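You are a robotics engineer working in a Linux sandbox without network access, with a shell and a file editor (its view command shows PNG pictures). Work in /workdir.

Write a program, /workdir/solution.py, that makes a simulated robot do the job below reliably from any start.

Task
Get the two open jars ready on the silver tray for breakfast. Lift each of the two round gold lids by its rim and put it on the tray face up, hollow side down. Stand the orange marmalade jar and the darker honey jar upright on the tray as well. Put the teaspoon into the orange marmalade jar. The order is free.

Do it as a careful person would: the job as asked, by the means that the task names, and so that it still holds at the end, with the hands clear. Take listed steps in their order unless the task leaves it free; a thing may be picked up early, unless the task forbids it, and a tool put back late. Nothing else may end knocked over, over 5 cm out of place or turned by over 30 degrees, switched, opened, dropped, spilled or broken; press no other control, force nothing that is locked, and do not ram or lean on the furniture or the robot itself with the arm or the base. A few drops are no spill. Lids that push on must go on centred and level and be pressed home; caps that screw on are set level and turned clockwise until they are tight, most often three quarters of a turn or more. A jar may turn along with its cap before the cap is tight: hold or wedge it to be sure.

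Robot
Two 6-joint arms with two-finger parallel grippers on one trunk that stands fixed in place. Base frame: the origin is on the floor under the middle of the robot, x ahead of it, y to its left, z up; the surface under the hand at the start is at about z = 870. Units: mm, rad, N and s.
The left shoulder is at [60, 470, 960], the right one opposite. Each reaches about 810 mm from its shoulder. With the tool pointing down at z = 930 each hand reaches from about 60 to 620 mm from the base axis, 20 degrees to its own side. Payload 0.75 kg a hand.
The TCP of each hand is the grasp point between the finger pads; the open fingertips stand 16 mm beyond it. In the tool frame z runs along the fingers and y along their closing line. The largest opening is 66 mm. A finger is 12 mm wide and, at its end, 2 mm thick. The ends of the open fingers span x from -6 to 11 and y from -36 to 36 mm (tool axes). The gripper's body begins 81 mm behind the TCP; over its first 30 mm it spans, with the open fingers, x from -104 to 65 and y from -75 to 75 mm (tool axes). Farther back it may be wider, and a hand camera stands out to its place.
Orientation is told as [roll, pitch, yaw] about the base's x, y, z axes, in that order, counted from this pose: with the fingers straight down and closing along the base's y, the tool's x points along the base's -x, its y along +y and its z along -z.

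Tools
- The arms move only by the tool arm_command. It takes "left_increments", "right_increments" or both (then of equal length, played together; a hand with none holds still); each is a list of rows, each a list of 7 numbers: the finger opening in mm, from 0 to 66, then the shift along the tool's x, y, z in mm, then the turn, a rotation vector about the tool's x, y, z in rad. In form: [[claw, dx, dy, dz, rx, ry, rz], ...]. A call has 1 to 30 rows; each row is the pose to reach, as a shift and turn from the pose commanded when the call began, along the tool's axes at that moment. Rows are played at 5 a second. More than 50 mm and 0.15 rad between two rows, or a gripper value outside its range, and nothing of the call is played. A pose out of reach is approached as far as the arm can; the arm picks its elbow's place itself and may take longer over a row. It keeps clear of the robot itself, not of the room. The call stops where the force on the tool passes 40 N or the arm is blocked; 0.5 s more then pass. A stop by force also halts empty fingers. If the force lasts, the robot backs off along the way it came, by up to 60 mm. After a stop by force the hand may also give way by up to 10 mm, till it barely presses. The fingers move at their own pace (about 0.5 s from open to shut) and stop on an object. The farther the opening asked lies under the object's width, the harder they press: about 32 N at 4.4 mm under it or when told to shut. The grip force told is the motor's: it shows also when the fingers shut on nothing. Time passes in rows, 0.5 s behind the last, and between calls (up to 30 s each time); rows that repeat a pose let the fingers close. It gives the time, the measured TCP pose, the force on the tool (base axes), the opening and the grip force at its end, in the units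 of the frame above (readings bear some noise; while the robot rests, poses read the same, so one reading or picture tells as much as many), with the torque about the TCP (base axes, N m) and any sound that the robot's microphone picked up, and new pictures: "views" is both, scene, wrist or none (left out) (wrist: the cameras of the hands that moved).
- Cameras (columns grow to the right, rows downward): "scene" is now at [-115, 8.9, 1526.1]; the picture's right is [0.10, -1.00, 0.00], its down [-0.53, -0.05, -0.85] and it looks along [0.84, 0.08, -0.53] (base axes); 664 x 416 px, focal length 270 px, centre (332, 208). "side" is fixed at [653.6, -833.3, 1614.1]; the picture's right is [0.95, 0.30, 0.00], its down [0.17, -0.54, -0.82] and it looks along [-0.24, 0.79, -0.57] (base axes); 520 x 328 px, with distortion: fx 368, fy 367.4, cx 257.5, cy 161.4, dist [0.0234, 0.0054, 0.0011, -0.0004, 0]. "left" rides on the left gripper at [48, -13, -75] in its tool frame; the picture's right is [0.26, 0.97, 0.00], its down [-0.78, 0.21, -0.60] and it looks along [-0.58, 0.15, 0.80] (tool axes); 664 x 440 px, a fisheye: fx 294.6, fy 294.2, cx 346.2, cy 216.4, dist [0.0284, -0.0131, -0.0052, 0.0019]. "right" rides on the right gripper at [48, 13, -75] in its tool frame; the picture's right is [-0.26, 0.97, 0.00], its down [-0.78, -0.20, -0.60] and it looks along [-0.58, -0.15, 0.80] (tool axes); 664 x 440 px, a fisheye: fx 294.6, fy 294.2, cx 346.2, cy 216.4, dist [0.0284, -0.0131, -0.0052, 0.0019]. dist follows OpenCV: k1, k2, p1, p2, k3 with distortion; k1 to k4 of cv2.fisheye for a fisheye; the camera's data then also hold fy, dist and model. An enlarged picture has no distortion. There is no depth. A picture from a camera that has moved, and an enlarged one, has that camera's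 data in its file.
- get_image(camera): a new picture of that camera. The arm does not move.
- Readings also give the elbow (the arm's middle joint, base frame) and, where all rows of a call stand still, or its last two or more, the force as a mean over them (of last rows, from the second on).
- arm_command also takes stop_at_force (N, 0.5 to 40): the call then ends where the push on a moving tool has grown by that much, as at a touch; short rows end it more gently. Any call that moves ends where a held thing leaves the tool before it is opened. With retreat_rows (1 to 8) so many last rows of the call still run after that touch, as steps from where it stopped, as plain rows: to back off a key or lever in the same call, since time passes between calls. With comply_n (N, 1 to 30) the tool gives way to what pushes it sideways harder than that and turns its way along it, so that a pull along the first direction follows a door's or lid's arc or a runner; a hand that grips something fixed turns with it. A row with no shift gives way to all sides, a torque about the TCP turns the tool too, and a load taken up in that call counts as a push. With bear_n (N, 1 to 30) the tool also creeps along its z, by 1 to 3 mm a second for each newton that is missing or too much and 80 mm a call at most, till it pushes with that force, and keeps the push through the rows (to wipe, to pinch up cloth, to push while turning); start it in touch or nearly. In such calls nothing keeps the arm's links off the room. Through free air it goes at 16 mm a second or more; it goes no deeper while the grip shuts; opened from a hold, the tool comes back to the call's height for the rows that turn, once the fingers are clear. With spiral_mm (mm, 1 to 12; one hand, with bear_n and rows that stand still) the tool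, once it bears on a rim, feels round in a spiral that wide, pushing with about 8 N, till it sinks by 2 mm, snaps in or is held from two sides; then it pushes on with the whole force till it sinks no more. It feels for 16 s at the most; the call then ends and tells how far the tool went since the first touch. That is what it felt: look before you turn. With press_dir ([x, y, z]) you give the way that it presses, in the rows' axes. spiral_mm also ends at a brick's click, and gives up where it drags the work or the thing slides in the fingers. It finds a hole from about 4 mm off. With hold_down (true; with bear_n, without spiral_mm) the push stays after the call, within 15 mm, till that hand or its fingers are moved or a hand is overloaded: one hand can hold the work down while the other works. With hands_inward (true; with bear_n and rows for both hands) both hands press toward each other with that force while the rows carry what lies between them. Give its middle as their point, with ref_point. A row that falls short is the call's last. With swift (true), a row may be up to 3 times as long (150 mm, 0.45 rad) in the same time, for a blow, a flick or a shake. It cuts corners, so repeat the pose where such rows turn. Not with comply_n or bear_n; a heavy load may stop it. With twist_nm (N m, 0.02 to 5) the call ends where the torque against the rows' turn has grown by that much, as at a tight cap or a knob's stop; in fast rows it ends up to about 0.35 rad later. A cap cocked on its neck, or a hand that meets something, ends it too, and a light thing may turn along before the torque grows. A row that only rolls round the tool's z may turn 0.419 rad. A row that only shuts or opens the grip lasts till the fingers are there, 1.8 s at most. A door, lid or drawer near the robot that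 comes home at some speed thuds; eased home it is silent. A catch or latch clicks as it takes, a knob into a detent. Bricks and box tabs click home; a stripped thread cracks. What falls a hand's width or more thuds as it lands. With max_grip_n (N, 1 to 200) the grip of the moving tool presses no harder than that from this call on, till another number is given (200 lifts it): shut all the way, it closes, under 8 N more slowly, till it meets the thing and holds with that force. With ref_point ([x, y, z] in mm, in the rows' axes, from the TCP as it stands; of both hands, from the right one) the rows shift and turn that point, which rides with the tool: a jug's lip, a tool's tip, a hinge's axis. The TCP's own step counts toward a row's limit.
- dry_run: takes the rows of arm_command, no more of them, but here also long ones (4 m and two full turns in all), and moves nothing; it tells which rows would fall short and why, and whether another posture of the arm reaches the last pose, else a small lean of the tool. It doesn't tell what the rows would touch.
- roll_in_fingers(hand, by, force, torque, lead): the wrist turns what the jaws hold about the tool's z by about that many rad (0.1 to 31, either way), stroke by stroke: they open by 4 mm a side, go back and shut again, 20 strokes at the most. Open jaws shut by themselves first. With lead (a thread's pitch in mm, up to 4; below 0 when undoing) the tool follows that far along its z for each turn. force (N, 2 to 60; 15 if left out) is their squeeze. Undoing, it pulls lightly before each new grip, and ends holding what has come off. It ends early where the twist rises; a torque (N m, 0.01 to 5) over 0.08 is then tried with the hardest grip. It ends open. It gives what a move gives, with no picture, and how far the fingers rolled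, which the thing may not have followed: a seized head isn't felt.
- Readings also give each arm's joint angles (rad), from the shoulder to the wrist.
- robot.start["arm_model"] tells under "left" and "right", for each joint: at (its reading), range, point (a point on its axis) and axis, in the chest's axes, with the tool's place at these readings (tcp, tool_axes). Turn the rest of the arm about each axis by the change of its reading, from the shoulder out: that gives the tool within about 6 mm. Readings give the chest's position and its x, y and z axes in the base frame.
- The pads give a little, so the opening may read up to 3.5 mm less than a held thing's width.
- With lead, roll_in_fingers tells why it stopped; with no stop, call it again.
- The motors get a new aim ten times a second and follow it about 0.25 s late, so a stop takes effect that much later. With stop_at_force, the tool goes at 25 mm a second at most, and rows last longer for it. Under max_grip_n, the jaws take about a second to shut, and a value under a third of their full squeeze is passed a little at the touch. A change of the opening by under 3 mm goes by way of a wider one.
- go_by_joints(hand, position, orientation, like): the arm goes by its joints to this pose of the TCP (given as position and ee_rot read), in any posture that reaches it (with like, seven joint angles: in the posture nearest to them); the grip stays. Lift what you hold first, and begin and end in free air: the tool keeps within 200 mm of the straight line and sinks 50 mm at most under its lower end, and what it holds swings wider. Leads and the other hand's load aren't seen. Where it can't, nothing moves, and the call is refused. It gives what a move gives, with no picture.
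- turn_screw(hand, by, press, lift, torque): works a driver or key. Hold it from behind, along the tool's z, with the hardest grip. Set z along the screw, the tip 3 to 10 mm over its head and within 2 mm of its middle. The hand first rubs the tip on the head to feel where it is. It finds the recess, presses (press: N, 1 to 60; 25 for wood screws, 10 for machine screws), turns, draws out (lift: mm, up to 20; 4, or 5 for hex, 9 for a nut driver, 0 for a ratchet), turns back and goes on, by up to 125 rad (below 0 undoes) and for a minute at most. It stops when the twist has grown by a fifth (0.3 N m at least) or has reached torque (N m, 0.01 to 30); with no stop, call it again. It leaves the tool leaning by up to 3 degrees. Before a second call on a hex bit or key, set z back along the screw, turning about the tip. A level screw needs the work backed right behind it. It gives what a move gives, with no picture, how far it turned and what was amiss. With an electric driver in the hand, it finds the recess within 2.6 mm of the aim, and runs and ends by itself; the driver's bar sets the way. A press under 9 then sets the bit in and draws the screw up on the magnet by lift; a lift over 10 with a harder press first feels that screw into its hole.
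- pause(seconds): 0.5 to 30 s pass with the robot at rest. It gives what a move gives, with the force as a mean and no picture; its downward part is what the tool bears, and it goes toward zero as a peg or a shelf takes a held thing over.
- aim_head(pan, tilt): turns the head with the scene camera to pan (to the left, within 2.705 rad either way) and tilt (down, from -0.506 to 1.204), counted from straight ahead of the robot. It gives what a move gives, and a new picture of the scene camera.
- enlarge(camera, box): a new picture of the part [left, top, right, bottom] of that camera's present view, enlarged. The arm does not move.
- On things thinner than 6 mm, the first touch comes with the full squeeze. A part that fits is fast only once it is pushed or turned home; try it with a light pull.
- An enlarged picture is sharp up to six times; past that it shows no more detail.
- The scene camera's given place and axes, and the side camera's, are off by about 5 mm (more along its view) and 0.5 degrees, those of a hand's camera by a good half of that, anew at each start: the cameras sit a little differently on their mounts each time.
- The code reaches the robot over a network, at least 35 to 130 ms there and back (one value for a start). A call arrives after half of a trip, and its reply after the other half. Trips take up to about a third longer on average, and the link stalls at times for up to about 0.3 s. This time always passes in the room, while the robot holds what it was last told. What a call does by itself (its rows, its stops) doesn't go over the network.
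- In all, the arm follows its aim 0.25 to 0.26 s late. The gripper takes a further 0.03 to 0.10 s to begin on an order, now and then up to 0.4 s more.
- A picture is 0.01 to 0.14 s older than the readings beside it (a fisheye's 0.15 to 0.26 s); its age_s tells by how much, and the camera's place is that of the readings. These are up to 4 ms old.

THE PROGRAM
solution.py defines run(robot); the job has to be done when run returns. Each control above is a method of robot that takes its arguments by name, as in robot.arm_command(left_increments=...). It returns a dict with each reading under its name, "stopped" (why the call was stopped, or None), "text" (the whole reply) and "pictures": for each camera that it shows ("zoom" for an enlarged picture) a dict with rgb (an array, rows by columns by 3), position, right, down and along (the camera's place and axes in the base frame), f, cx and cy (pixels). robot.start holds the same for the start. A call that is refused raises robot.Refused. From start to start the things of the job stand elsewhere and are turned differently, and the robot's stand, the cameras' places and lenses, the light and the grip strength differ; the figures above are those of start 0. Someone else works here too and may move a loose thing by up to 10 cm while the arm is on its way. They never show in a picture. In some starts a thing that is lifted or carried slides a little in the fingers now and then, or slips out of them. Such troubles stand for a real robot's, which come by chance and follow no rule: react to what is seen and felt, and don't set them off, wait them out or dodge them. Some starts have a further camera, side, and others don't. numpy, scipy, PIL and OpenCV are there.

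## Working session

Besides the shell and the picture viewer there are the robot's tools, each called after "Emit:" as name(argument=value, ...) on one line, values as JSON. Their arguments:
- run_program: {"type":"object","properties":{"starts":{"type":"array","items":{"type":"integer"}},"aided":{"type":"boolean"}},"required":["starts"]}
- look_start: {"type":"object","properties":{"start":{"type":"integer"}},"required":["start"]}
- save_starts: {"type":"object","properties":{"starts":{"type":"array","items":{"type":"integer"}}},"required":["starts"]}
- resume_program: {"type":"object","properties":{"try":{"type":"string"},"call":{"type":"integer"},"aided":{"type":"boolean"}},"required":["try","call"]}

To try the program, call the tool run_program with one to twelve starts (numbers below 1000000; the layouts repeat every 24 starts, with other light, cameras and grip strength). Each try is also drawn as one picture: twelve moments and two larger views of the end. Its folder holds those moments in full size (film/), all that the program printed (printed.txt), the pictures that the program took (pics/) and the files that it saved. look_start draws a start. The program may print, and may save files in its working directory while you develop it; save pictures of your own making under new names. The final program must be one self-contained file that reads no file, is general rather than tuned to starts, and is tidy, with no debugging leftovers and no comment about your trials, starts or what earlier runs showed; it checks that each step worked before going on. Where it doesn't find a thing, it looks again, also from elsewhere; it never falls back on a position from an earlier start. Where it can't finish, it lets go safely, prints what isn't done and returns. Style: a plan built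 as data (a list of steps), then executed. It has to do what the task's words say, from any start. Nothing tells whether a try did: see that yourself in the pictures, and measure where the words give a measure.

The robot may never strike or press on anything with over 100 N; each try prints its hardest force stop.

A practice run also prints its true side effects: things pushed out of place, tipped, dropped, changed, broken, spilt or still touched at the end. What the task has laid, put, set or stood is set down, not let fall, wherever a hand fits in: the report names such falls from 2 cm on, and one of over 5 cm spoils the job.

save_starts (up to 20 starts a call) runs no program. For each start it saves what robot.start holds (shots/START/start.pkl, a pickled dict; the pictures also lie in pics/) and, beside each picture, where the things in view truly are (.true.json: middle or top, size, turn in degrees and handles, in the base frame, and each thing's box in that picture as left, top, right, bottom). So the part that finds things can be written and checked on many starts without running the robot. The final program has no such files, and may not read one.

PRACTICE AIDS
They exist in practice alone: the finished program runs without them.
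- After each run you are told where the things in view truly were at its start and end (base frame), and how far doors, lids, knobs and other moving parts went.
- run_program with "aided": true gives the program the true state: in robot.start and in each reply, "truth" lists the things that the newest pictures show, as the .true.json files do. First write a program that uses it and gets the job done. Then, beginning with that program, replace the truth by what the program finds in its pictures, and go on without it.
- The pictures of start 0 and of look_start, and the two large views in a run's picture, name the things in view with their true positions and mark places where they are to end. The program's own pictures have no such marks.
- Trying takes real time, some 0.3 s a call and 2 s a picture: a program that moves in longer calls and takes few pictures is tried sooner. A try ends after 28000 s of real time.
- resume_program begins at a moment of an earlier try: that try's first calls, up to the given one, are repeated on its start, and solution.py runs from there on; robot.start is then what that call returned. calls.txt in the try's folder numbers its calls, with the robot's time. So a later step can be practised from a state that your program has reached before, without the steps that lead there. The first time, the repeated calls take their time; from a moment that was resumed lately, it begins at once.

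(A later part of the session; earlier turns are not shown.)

View /workdir/dev/m.png

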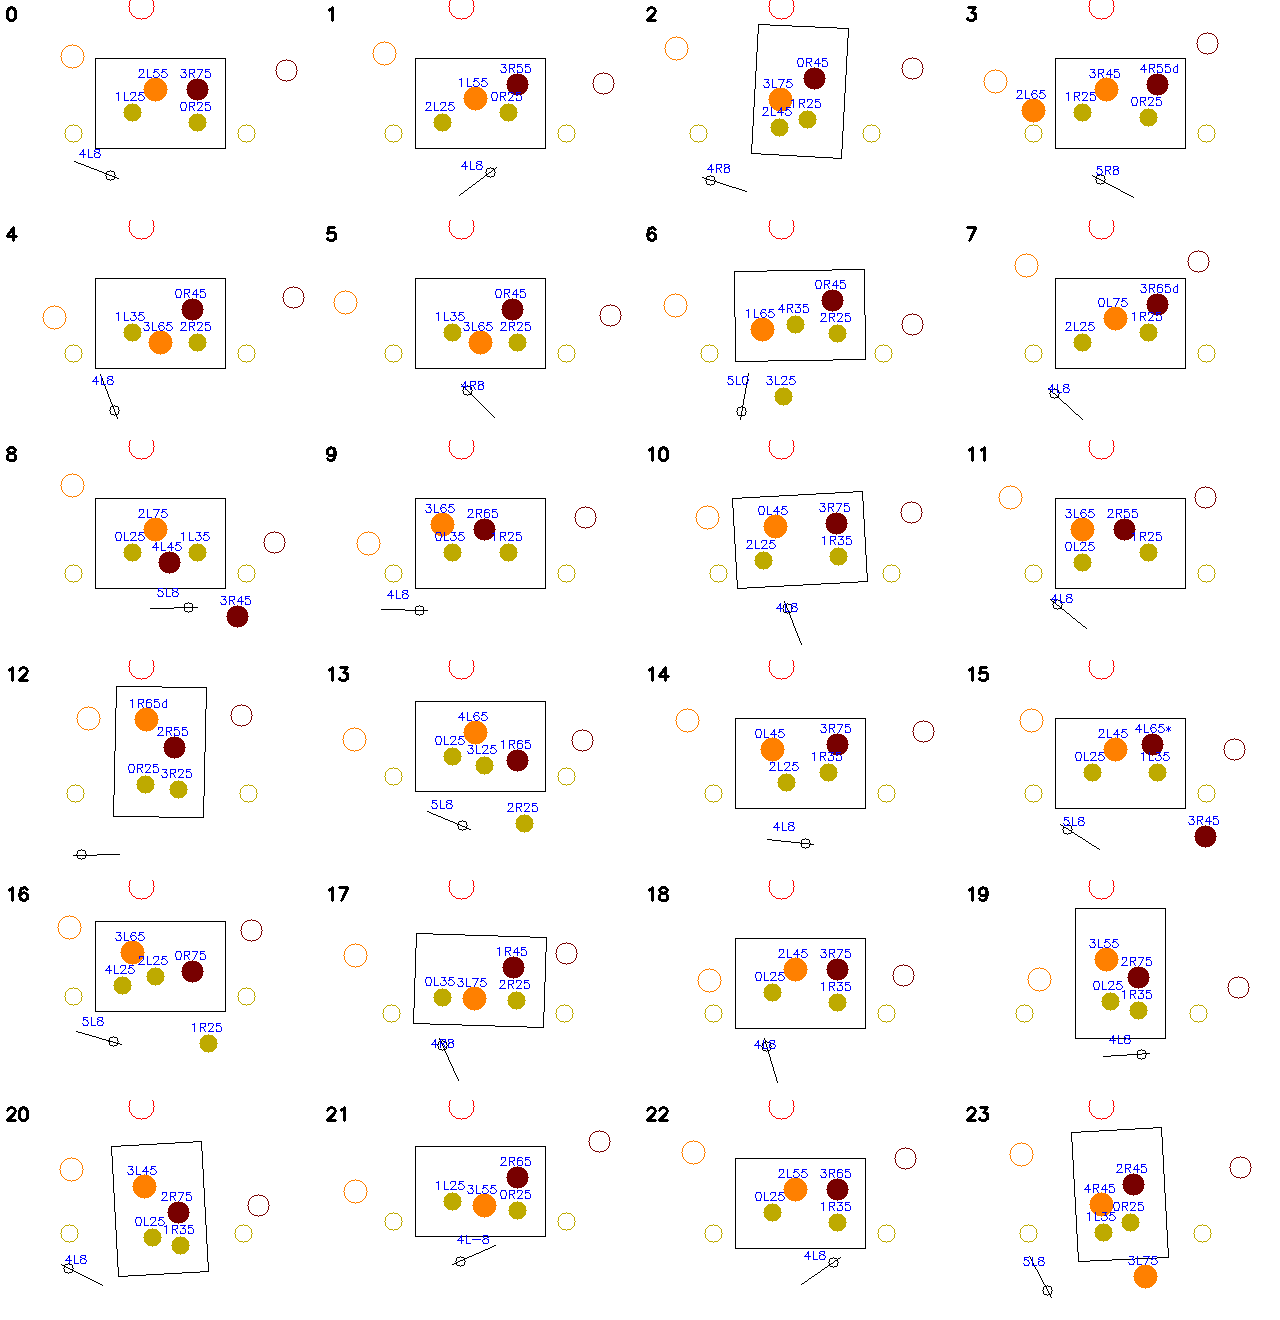

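```bash
cd /workdir && ls && wc -l src/* dev/* && cat src/a_head.py src/b_arm.py
```

```text
dev
pics
runs
shots
solution.py
src
start0
    114 src/a_head.py
    200 src/b_arm.py
    133 src/c_view.py
    141 src/d_shapes.py
    135 src/e_find.py
    276 src/f_plan.py
     58 src/g_hand.py
    127 src/h_do.py
      0 dev/__pycache__
      1 dev/build.sh
     26 dev/col.py
     67 dev/collect.py
     24 dev/common.py
     24 dev/ev1.py
     24 dev/ev2.py
     24 dev/ev3.py
     10 dev/ev4.py
     25 dev/ev5.py
     31 dev/ev6.py
     19 dev/fing.py
     56 dev/fingfit.py
     23 dev/head0.py
     25 dev/id1.py
      6 dev/id2.py
     32 dev/id3.py
     16 dev/id4.py
     36 dev/kin.py
     10 dev/lay.py
      8 dev/list.py
     78 dev/log.py
    152 dev/m.png
      9 dev/montage.py
    111 dev/o.txt
     31 dev/prof.py
  15334 dev/scenes0.png
  15341 dev/scenes1.png
     10 dev/sh.py
     24 dev/sp.py
     38 dev/sysid.py
      7 dev/t1.py
      7 dev/t2.py
      5 dev/t3.py
      7 dev/t4.py
     10 dev/t5.py
      7 dev/t6.py
     25 dev/vis.py
  32867 totalwc: dev/__pycache__: Is a directory
```

```bash
cd /workdir && cat src/c_view.py src/d_shapes.py src/e_find.py
```

```text
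# ---------------------------------------------------------------- pictures

class View:
    """A picture together with the camera that took it."""

    def __init__(self, picture, pose=None):
        self.rgb = picture["rgb"].astype(np.float32)
        self.size = np.array(self.rgb.shape[1::-1])
        self.focal = np.array([picture["f"], picture.get("fy", picture["f"])])
        self.middle = np.array([picture["cx"], picture["cy"]])
        self.model, self.dist = picture.get("model"), picture.get("dist")
        axes = np.stack([picture["right"], picture["down"], picture["along"]], axis=1)
        self.pose = pose or Pose(np.array(picture["position"], float), Rotation.from_matrix(axes).as_matrix())
        self.usable = np.ones(self.rgb.shape[:2], np.float32)
        if self.model == "fisheye":
            self.usable = cv2.erode((self.rgb.max(axis=2) > 8).astype(np.float32), np.ones((5, 5)))

    def pixels(self, points):
        seen = self.pose.local(points)
        off = np.maximum(np.hypot(seen[..., 0], seen[..., 1]), 1e-9)
        angle = np.minimum(np.arctan2(off, seen[..., 2]), 1.45)
        if self.model == "fisheye":
            radius = angle * np.polyval([*self.dist[::-1], 1.0], angle ** 2)
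        else:
            radius = np.tan(angle)
            if self.model == "radial":
                radius = radius * np.polyval([*self.dist[1::-1], 1.0], np.minimum(radius, 1.5) ** 2)
        return self.middle + self.focal * seen[..., :2] * (radius / off)[..., None]

    def scale(self, point):
        """Pixels per mm at that point."""
        return self.focal[0] / np.linalg.norm(point - self.pose.at)

    def shows(self, point, margin=0):
        pixel = self.pixels(point)
        return bool(np.all(pixel >= margin) and np.all(pixel < self.size - margin))


def sample(image, pixels):
    """Values at pixels (rows x columns x 2); zero outside the picture."""
    return cv2.remap(image, pixels.astype(np.float32), None, cv2.INTER_LINEAR)


def blurred(image, sigma):
    return cv2.GaussianBlur(image, (0, 0), sigma)


def slopes(image):
    return cv2.Sobel(image, cv2.CV_32F, 1, 0, scale=0.125), cv2.Sobel(image, cv2.CV_32F, 0, 1, scale=0.125)


def disc(radius):
    return cv2.getStructuringElement(cv2.MORPH_ELLIPSE, (2 * int(radius) + 1,) * 2)


def ramp(values, low, high):
    return np.clip((values - low) / (high - low), 0, 1).astype(np.float32)


def in_picture(view, points, outward):
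    """Pixels of outline points and the outline's normals there."""
    pixels = view.pixels(points)
    return pixels, unit(view.pixels(points + 0.2 * outward) - pixels)


def seek(view, mask, outline, pose, shifts, blur):
    """Of the shifted poses, the one whose outline lies best on the mask's edge, with its score."""
    points, outward = outline(pose, view.pose.at)
    normals = in_picture(view, points, outward)[1]
    slope_x, slope_y = (s * view.usable for s in slopes(blurred(mask, blur)))
    pixels = view.pixels(points + shifts[:, None])
    fall = -(sample(slope_x, pixels) * normals[:, 0] + sample(slope_y, pixels) * normals[:, 1])
    scores = fall.mean(axis=1) * blur * 2.5
    return pose.shifted(shifts[scores.argmax()]), scores.max()


def match(view, mask, pattern, poses, shifts):
    """Of the poses, each with all the shifts, the one whose pattern agrees best with the mask, with its score."""
    points, weights = pattern
    scores = np.array([sample(mask, view.pixels(pose.place(points) + shifts[:, None])) @ weights for pose in poses])
    which, shift = np.unravel_index(scores.argmax(), scores.shape)
    return poses[which].shifted(shifts[shift]), scores.max()


@dataclass
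class Fit:
    pose: Pose
    support: float      # the part of the visible outline that lies on an edge
    visible: float      # the part of the outline that the picture shows


def fit(view, mask, outline, start, expected, pivot, spread, reach=6.0, swell=0.0):
    """Moves a rigid outline from start onto the mask's edge.

    spread holds the standard deviations of its shift and its turn about pivot from the expected
    pose; reach and swell (by how much the mask is wider than the thing) are in pixels.
    """
    pose, spread = start, np.maximum(np.asarray(spread, float), 1e-5)
    for width in (reach / 2, reach / 3, reach / 5, 0.9, 0.7):
        width = max(width, 0.7)
        points, outward = outline(pose, view.pose.at)
        pixels, normals = in_picture(view, points, outward)
        motions = [np.broadcast_to(axis, points.shape) for axis in np.eye(3)]
        motions += [np.cross(axis, points - pivot) for axis in np.eye(3)]
        jacobian = np.stack([((view.pixels(points + 1e-3 * m) - pixels) * normals).sum(1) * 1e3 for m in motions], 1)
        offsets = np.arange(-np.ceil(3.5 * width), np.ceil(3.5 * width) + 0.1, 0.5)
        probes = pixels[:, None] + (offsets + swell)[:, None] * normals[:, None]
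        usable = sample(view.usable, probes).min(axis=1) > 0.99
        fall = np.maximum(-np.gradient(sample(mask, probes), axis=1), 0) * usable[:, None]
        rotation = turn_of(pose.axes @ expected.axes.T)
        so_far = np.r_[pose.at - expected.turned(rotation, pivot).at, rotation]
        step, weight = np.zeros(6), np.zeros(len(points))
        for _ in range(6):
            near = fall * np.exp(-0.5 * ((offsets - (jacobian @ step)[:, None]) / width) ** 2)
            total = near.sum(axis=1) + 1e-6
            wanted, weight = near @ offsets / total, total / (total + 0.3)
            weighted = jacobian.T * weight * (30 / len(points) / width ** 2)
            step = np.linalg.solve(weighted @ jacobian + np.diag(spread ** -2), weighted @ wanted - so_far / spread ** 2)
        pose = pose.turned(step[3:], pivot).shifted(step[:3])
    return Fit(pose, float((weight > 0.35).sum() / max(usable.sum(), 1)), float(usable.mean()))


def grid(*spans):
    """All shifts on a grid; each span is (direction, half length, step)."""
    lines = [np.outer(np.arange(-np.floor(half / step), np.floor(half / step) + 1) * step, way) for way, half, step in spans]
    return np.array([sum(parts) for parts in itertools.product(*lines)])


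def curve_outline(points, tangents, eye):
    """Outline of a curve that runs anticlockwise round a thing as seen from eye."""
    return points, unit(np.cross(tangents, eye - points))


# ---------------------------------------------------------------- the shapes of things

def along(line, spacing):
    """Evenly spaced points on a polyline."""
    lengths = np.r_[0, np.cumsum(np.linalg.norm(np.diff(line, axis=0), axis=1))]
    places = np.arange(spacing / 2, lengths[-1], spacing)
    return np.stack([np.interp(places, lengths, column) for column in line.T], axis=1)


class Round:
    """A solid of revolution, given by (radius, height) from its foot to its top."""

    def __init__(self, profile):
        self.profile = np.array([(0, profile[0][1]), *profile, (0, profile[-1][1])], float)
        self.radius, self.height = self.profile.max(axis=0)
        self.rings = np.vstack([along(self.profile[1:-1], 2.0), profile])
        core = grid((AHEAD, 0.6 * self.radius, 0.3 * self.radius), (LEFT, 0.6 * self.radius, 0.6 * self.radius))
        self.core = np.vstack([core + UP * part * self.height for part in (0.2, 0.45, 0.7)])

    def outline(self, pose, eye):
        seen_from = pose.local(eye)
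        low, high = self.profile[:-1], self.profile[1:]
        outward, upward = (high - low)[:, 1], (low - high)[:, 0]
        facing = outward * low[:, 0] + upward * (low[:, 1] - seen_from[2])
        grazing = np.arccos(np.clip(facing / np.maximum(outward * np.hypot(*seen_from[:2]), 1e-6), -1, 1))
        path = np.vstack([np.linspace((*corner, a), (*corner, b), 16)
                          for corner, a, b in zip(high, grazing, grazing[1:])])
        radius, height, angle = path.T
        half = np.stack([radius * np.cos(angle), radius * np.sin(angle), height], axis=1)
        line = along(np.vstack([half, half[::-1] * [1, -1, 1]]), 2.0) @ about_z(heading(seen_from)).T
        rays = line - seen_from
        crossing = (self.rings[:, 1] - seen_from[2]) / np.where(np.abs(rays[:, 2:]) < 1e-3, 1e-3, rays[:, 2:])
        off_axis = np.linalg.norm(seen_from[:2] + crossing[..., None] * rays[:, None, :2], axis=2)
        free = (off_axis > self.rings[:, 0] - 0.3).all(axis=1)
        tangents = np.roll(line, -1, axis=0) - np.roll(line, 1, axis=0)
        return curve_outline(pose.place(line[free]), tangents[free] @ pose.axes.T, eye)


def spoon_pattern():
    """Points on the teaspoon (weights above 0) and round it (below 0); x runs toward the bowl."""
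    way, half, height = np.array([(-70, 3, 2), (-66, 4.7, 2), (-35, 4, 2), (-15, 3.3, 5), (5, 2.7, 9), (18, 2.6, 11),
                                  (28, 9.5, 10), (43, 14.5, 9), (58, 12.3, 10), (70, 2, 11)]).T
    x = np.arange(-68.0, 69.0, 4.0)
    half, z = np.interp(x, way, half), np.interp(x, way, height)
    on = np.vstack([np.stack([x, part * half, z], axis=1) for part in (-0.7, 0, 0.7)])
    beside = np.vstack([np.stack([x, side * (half + 6), z], axis=1) for side in (-1, 1)])
    beyond = np.array([(side * end, y, 6.5 + 4.5 * side) for side in (-1, 1) for end in (74, 77, 80) for y in (-3, 3)])
    off = np.vstack([beside, beyond])
    return np.vstack([on, off]), np.r_[np.full(len(on), 1 / len(on)), np.full(len(off), -1 / len(off))]


def tray_pattern():
    """Points on the tray's rim (weights above 0) and to both sides of it (below 0)."""
    corners = np.array([(1, 1), (-1, 1), (-1, -1), (1, -1), (1, 1)])
    rims = [along(np.c_[corners * (TRAY_HALF - inset), np.full(5, 6)], 20.0) for inset in (0, 12, 38, -24)]
    weights = [np.full(len(rim), sign * 0.5 / len(rim)) for rim, sign in zip(rims, (1, 1, -1, -1))]
    return np.vstack(rims), np.concatenate(weights)


TRAY_HALF, TRAY_HEIGHT, TRAY_WALL, TRAY_FLOOR = np.array([195.0, 135.0]), 18.0, 17.0, 4.0
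TRAY_PATTERN, SPOON_PATTERN = tray_pattern(), spoon_pattern()
CUP_SHAPE = Round([(27, 0), (39, 138)])
LID_SHAPE = Round([(28.9, 0), (28.9, 12), (28.3, 13.4), (27, 14)])
MARMALADE_SHAPE = Round([(31, 0), (34.5, 2), (36, 6), (36, 69), (34.5, 75), (28, 85), (29, 87), (27.4, 89.5),
                         (27.4, 95), (28, 97), (28, 100), (27, 103)])
HONEY_SHAPE = Round([(30, 0), (33.5, 2), (35, 6), (35, 62), (33.5, 68), (27, 78), (28.2, 80), (26.2, 82.5),
                     (26.2, 88), (26.8, 90), (26.8, 93), (26, 96)])


def finger_outline(opening):
    """The edges of the two fingertips as the hand's camera sees them."""
    edge = np.array([(11.3, 7.6, 0), (8.3, 0, 16), (-2.0, 0, 16), (-10.5, 2.1, -10)]) + (0, opening / 2, 0)
    parts = np.linspace(0.15, 0.85, 10)[:, None]
    points = np.vstack([a + parts * (b - a) for a, b in zip(edge, edge[1:])])
    tangents = np.repeat(np.diff(edge, axis=0), len(parts), axis=0)
    points, tangents = np.vstack([points, points * [1, -1, 1]]), np.vstack([tangents, tangents * [-1, 1, -1]])
    return lambda pose, eye: curve_outline(pose.place(points), tangents @ pose.axes.T, eye)


# ---------------------------------------------------------------- telling things from the counter

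def balanced(view, centre):
    """The picture with its colours divided by that of the counter around centre."""
    ring = grid(((1, 0, 0), 160, 10), ((0, 1, 0), 160, 10)) + (centre[0], centre[1], TABLE)
    colours = sample(view.rgb, view.pixels(ring)[None])[0]
    light = colours.mean(axis=1)
    plain = (light > 0.6 * np.percentile(light, 95)) & (np.ptp(colours, axis=1) < 0.4 * light)
    return view.rgb / (np.median(colours[plain], axis=0) if plain.any() else np.full(3, 140, np.float32))


def warmth(colours):
    """Near 0 for the counter and for steel, over 0.3 for gold, orange and red."""
    return (colours[..., 0] - colours[..., 2]) / (colours[..., 0] + colours[..., 2] + 0.12)


def edginess(colours):
    """Relative change of colour from pixel to pixel."""
    smooth = blurred(colours, 0.6)
    slope_x, slope_y = slopes(smooth)
    return np.sqrt((slope_x ** 2 + slope_y ** 2).mean(axis=2)) / (0.5 + 0.5 * smooth.mean(axis=2))


def yellowness(colours):
    """Of a warm colour: 0 for red, 1 for yellow."""
    return (colours[..., 1] - colours[..., 2]) / np.maximum(colours[..., 0] - colours[..., 2], 0.02)


def gold(colours):
    return ramp(warmth(colours), 0.08, 0.32) * ramp(yellowness(colours), 0.45, 0.58)


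def orange(colours):
    tint = ramp(-np.abs(yellowness(colours) - 0.35), -0.2, -0.13)
    return ramp(warmth(colours), 0.2, 0.35) * tint * ramp(colours[..., 0], 0.55, 0.75)


def amber(colours):
    return ramp(warmth(colours), 0.12, 0.25) * ramp(yellowness(colours), 0.55, 0.4) * ramp(colours[..., 0], 0.8, 0.6)


def scarlet(colours):
    return ramp(warmth(colours), 0.35, 0.55) * ramp(yellowness(colours), 0.22, 0.14)


def solid_mask(colours, gap):
    """Whatever is coloured or has sharp edges, with gaps of that many pixels closed."""
    mask = np.maximum(ramp(warmth(colours), 0.1, 0.35), ramp(edginess(colours), 0.02, 0.07))
    return cv2.morphologyEx(mask, cv2.MORPH_CLOSE, disc(gap))


def steel_mask(colours):
    """Cutlery mirrors the room in sharp, colourless streaks."""
    streaks = np.maximum(ramp(edginess(colours), 0.03, 0.16), ramp(colours.mean(axis=2), 1.2, 1.5))
    return cv2.morphologyEx(streaks, cv2.MORPH_CLOSE, disc(2)) * ramp(-warmth(colours), -0.3, -0.15)


def finger_mask(view):
    grey = view.rgb.mean(axis=2)
    return ramp(-grey / np.percentile(grey[60:200, 220:460], 75), -0.95, -0.2)


# ---------------------------------------------------------------- finding things

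@dataclass(frozen=True, eq=False)
class Kind:
    """A kind of round thing: how it looks and how it is taken."""
    shape: Round
    colour: callable
    cover: float                # the least part of it that shows this colour
    glass: bool = False
    hold: tuple = (0.0, 0.0)    # the height at which it is gripped, and how far that lies beyond the TCP
    pitches: tuple = ()         # leans of the tool, in degrees, the best first
    approach: tuple = ()        # stations on the way in, as (back, up) from the grasp
    lift: float = 0.0           # how high it is carried


LID_WAYS = (9.5, 11.0), (25, 35, 12, 45), ((120, 180), (34, 72), (14, 32), (7, 17)), 36.0
JAR_WAYS = (45, 55, 65, 35, 75), ((150, 120), (100, 60), (55, 30), (33, 18)), 44.0
LID = Kind(LID_SHAPE, gold, 0.65, False, *LID_WAYS)
MARMALADE = Kind(MARMALADE_SHAPE, orange, 0.25, True, (96.0, 6.0), *JAR_WAYS)
HONEY = Kind(HONEY_SHAPE, amber, 0.15, True, (89.0, 6.0), *JAR_WAYS)
CUP = Kind(CUP_SHAPE, scarlet, 0.7)

TRAY, SPOON, MARMALADE_JAR = "tray", "teaspoon", "marmalade jar"
KINDS = {"cup": CUP, MARMALADE_JAR: MARMALADE, "honey jar": HONEY, "first lid": LID, "second lid": LID}
TO_MOVE = tuple(name for name, kind in KINDS.items() if kind.pitches)
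WORK_MIDDLE, WORK_HALF = np.array([600.0, 0.0, TABLE]), np.array([360.0, 780.0])


def silhouette(view, points, margin):
    """The part of the picture that these points span, widened by margin mm."""
    hull = cv2.convexHull(np.clip(view.pixels(points), -5000, 5000).round().astype(np.int32))
    region = cv2.fillConvexPoly(np.zeros(view.rgb.shape[:2], np.float32), hull, 1)
    return cv2.dilate(region, disc(margin * view.scale(points.mean(axis=0))))


def outline_mask(view, colours, kind, at):
    if kind.glass:
        return solid_mask(colours, np.clip(4 * view.scale(at), 2, 4))
    return cv2.morphologyEx(kind.colour(colours), cv2.MORPH_CLOSE, disc(np.clip(2 * view.scale(at), 1, 3)))


def find_round(view, colours, free, kind):
    """Where a thing of that kind stands on the counter, or None."""
    core = kind.shape.core
    tint = blurred(kind.colour(colours) * free, 0.8)
    places = grid((AHEAD, WORK_HALF[0], 8), (LEFT, WORK_HALF[1], 8))
    pose, cover = match(view, tint, (core, np.full(len(core), 1 / len(core))), [upright(WORK_MIDDLE)], places)
    DEBUG.append(round(float(cover),2))
    if cover < kind.cover:
        return None
    mask, toward = outline_mask(view, colours, kind, pose.at), level(heading(pose.at - view.pose.at))
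    shifts = grid((toward, 12 + 0.45 * kind.shape.height, 3), (np.cross(UP, toward), 24, 3))
    pose = seek(view, mask, kind.shape.outline, pose, shifts, 1.5)[0]
    found = fit(view, mask, kind.shape.outline, pose, pose, pose.at, [8, 8, 0, 0, 0, 0], 4, 1.0 * kind.glass)
    DEBUG.append('/%.2f'%found.support)
    return found.pose if kind is CUP or (found.visible > 0.8 and found.support > 0.5) else None


def from_above(view, image, cell, height):
    """The image laid out on the counter's plane, and the places of its cells."""
    x, y = (np.arange(-half, half + 1, cell) for half in WORK_HALF + 100)
    places = WORK_MIDDLE + np.stack([*np.meshgrid(x, y, indexing="ij"), np.zeros((len(x), len(y)))], axis=2)
    return sample(image, view.pixels(places + height * UP)), places


def sweep(layout, places, pattern, yaws):
    """The pose on the counter at which a flat pattern agrees best with a mask laid out from above."""
    points, weights = pattern
    cell = places[1, 0, 0] - places[0, 0, 0]
    half = int(np.abs(np.linalg.norm(points[:, :2], axis=1)).max() / cell) + 2
    best = (-np.inf, None)
    for yaw in yaws:
        kernel = np.zeros((2 * half + 1,) * 2, np.float32)
        np.add.at(kernel, tuple((half + (points @ about_z(yaw).T)[:, :2] / cell).round().astype(int).T), weights)
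        scores = cv2.filter2D(layout, -1, kernel, borderType=cv2.BORDER_CONSTANT)
        if scores.max() > best[0]:
            best = scores.max(), upright(places[np.unravel_index(scores.argmax(), scores.shape)], yaw)
    return best[1]


def spun(pose, half, step):
    """The pose turned about its own upright by all angles on a grid."""
    return [pose.times(upright((0, 0, 0), angle)) for angle in np.arange(-half, half + step / 2, step)]


def find_tray(view, colours, free):
    edges = ramp(edginess(colours), 0.02, 0.08) * view.usable * free
    edges = blurred(edges, max(3 * view.scale(WORK_MIDDLE), 0.7))
    rough = sweep(*from_above(view, edges, 6, 6), TRAY_PATTERN, np.radians(np.arange(0, 180, 3)))
    pose, score = match(view, edges, TRAY_PATTERN, spun(rough, 0.04, 0.008), grid((AHEAD, 8, 2), (LEFT, 8, 2)))
    DEBUG.append(round(float(score),2))
    return pose if score > 0.3 else None


def find_spoon(view, colours, free):
    """The teaspoon is a narrow thing that is lighter or darker than the plain surface round it."""
    grey, places = from_above(view, colours.mean(axis=2), 2.5, 5)
    plain = cv2.medianBlur(np.clip(grey * 100, 0, 255).astype(np.uint8), 27) / np.float32(100)
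    patches = ndimage.label(plain > 0.68)[0]
    largest = (patches == np.bincount(patches[patches > 0], minlength=1).argmax()).astype(np.uint8)
    counter = cv2.erode(cv2.fillConvexPoly(largest * 0, cv2.convexHull(cv2.findNonZero(largest)), 1), disc(2))
    open_counter = counter * from_above(view, free * view.usable, 2.5, 5)[0]
    glints = ramp(grey / np.maximum(plain, 0.85), 1.15, 1.35) * open_counter * (plain > 0.6)
    odd = ramp(np.abs(grey / (plain + 0.01) - 1), 0.1, 0.3) * open_counter * ramp(blurred(glints, 16), 0.001, 0.005)
    rough = sweep(blurred(odd, 0.8), places, SPOON_PATTERN, np.radians(np.arange(0, 360, 6)))
    mask = blurred(steel_mask(colours) * free, 0.7)
    pose, score = match(view, mask, SPOON_PATTERN, spun(rough, 0.09, 0.03), grid((AHEAD, 10, 2), (LEFT, 10, 2)))
    DEBUG.append(round(float(score),2))
    return pose if score > 0.3 else None


def search(view, scene, wanted):
    """The scene with those of the wanted things added that this view shows."""
    scene = dict(scene)
    colours = balanced(view, scene[TRAY].at if TRAY in scene else WORK_MIDDLE)
    free = np.ones_like(view.usable)
    for name, kind in KINDS.items():
        if name not in scene and (name in wanted or kind is CUP):
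            pose = find_round(view, colours, free, kind)
            scene.update({name: pose} if pose else {})
        if name in scene:
            free *= 1 - silhouette(view, kind.shape.outline(scene[name], view.pose.at)[0], 10)
    if TRAY not in scene:
        pose = find_tray(view, colours, free)
        scene.update({TRAY: pose} if pose else {})
    if SPOON not in scene and SPOON in wanted:
        if TRAY in scene:
            corners = np.array([(1, 1, 0), (-1, 1, 0), (-1, -1, 0), (1, -1, 0)])
            outer, inner = (scene[TRAY].place(corners * [*(TRAY_HALF - inset), 0] + 8 * UP) for inset in (-12, 30))
            free *= 1 - silhouette(view, outer, 0) + silhouette(view, inner, 0)
        pose = find_spoon(view, colours, free)
        scene.update({SPOON: pose} if pose else {})
    return scene
```

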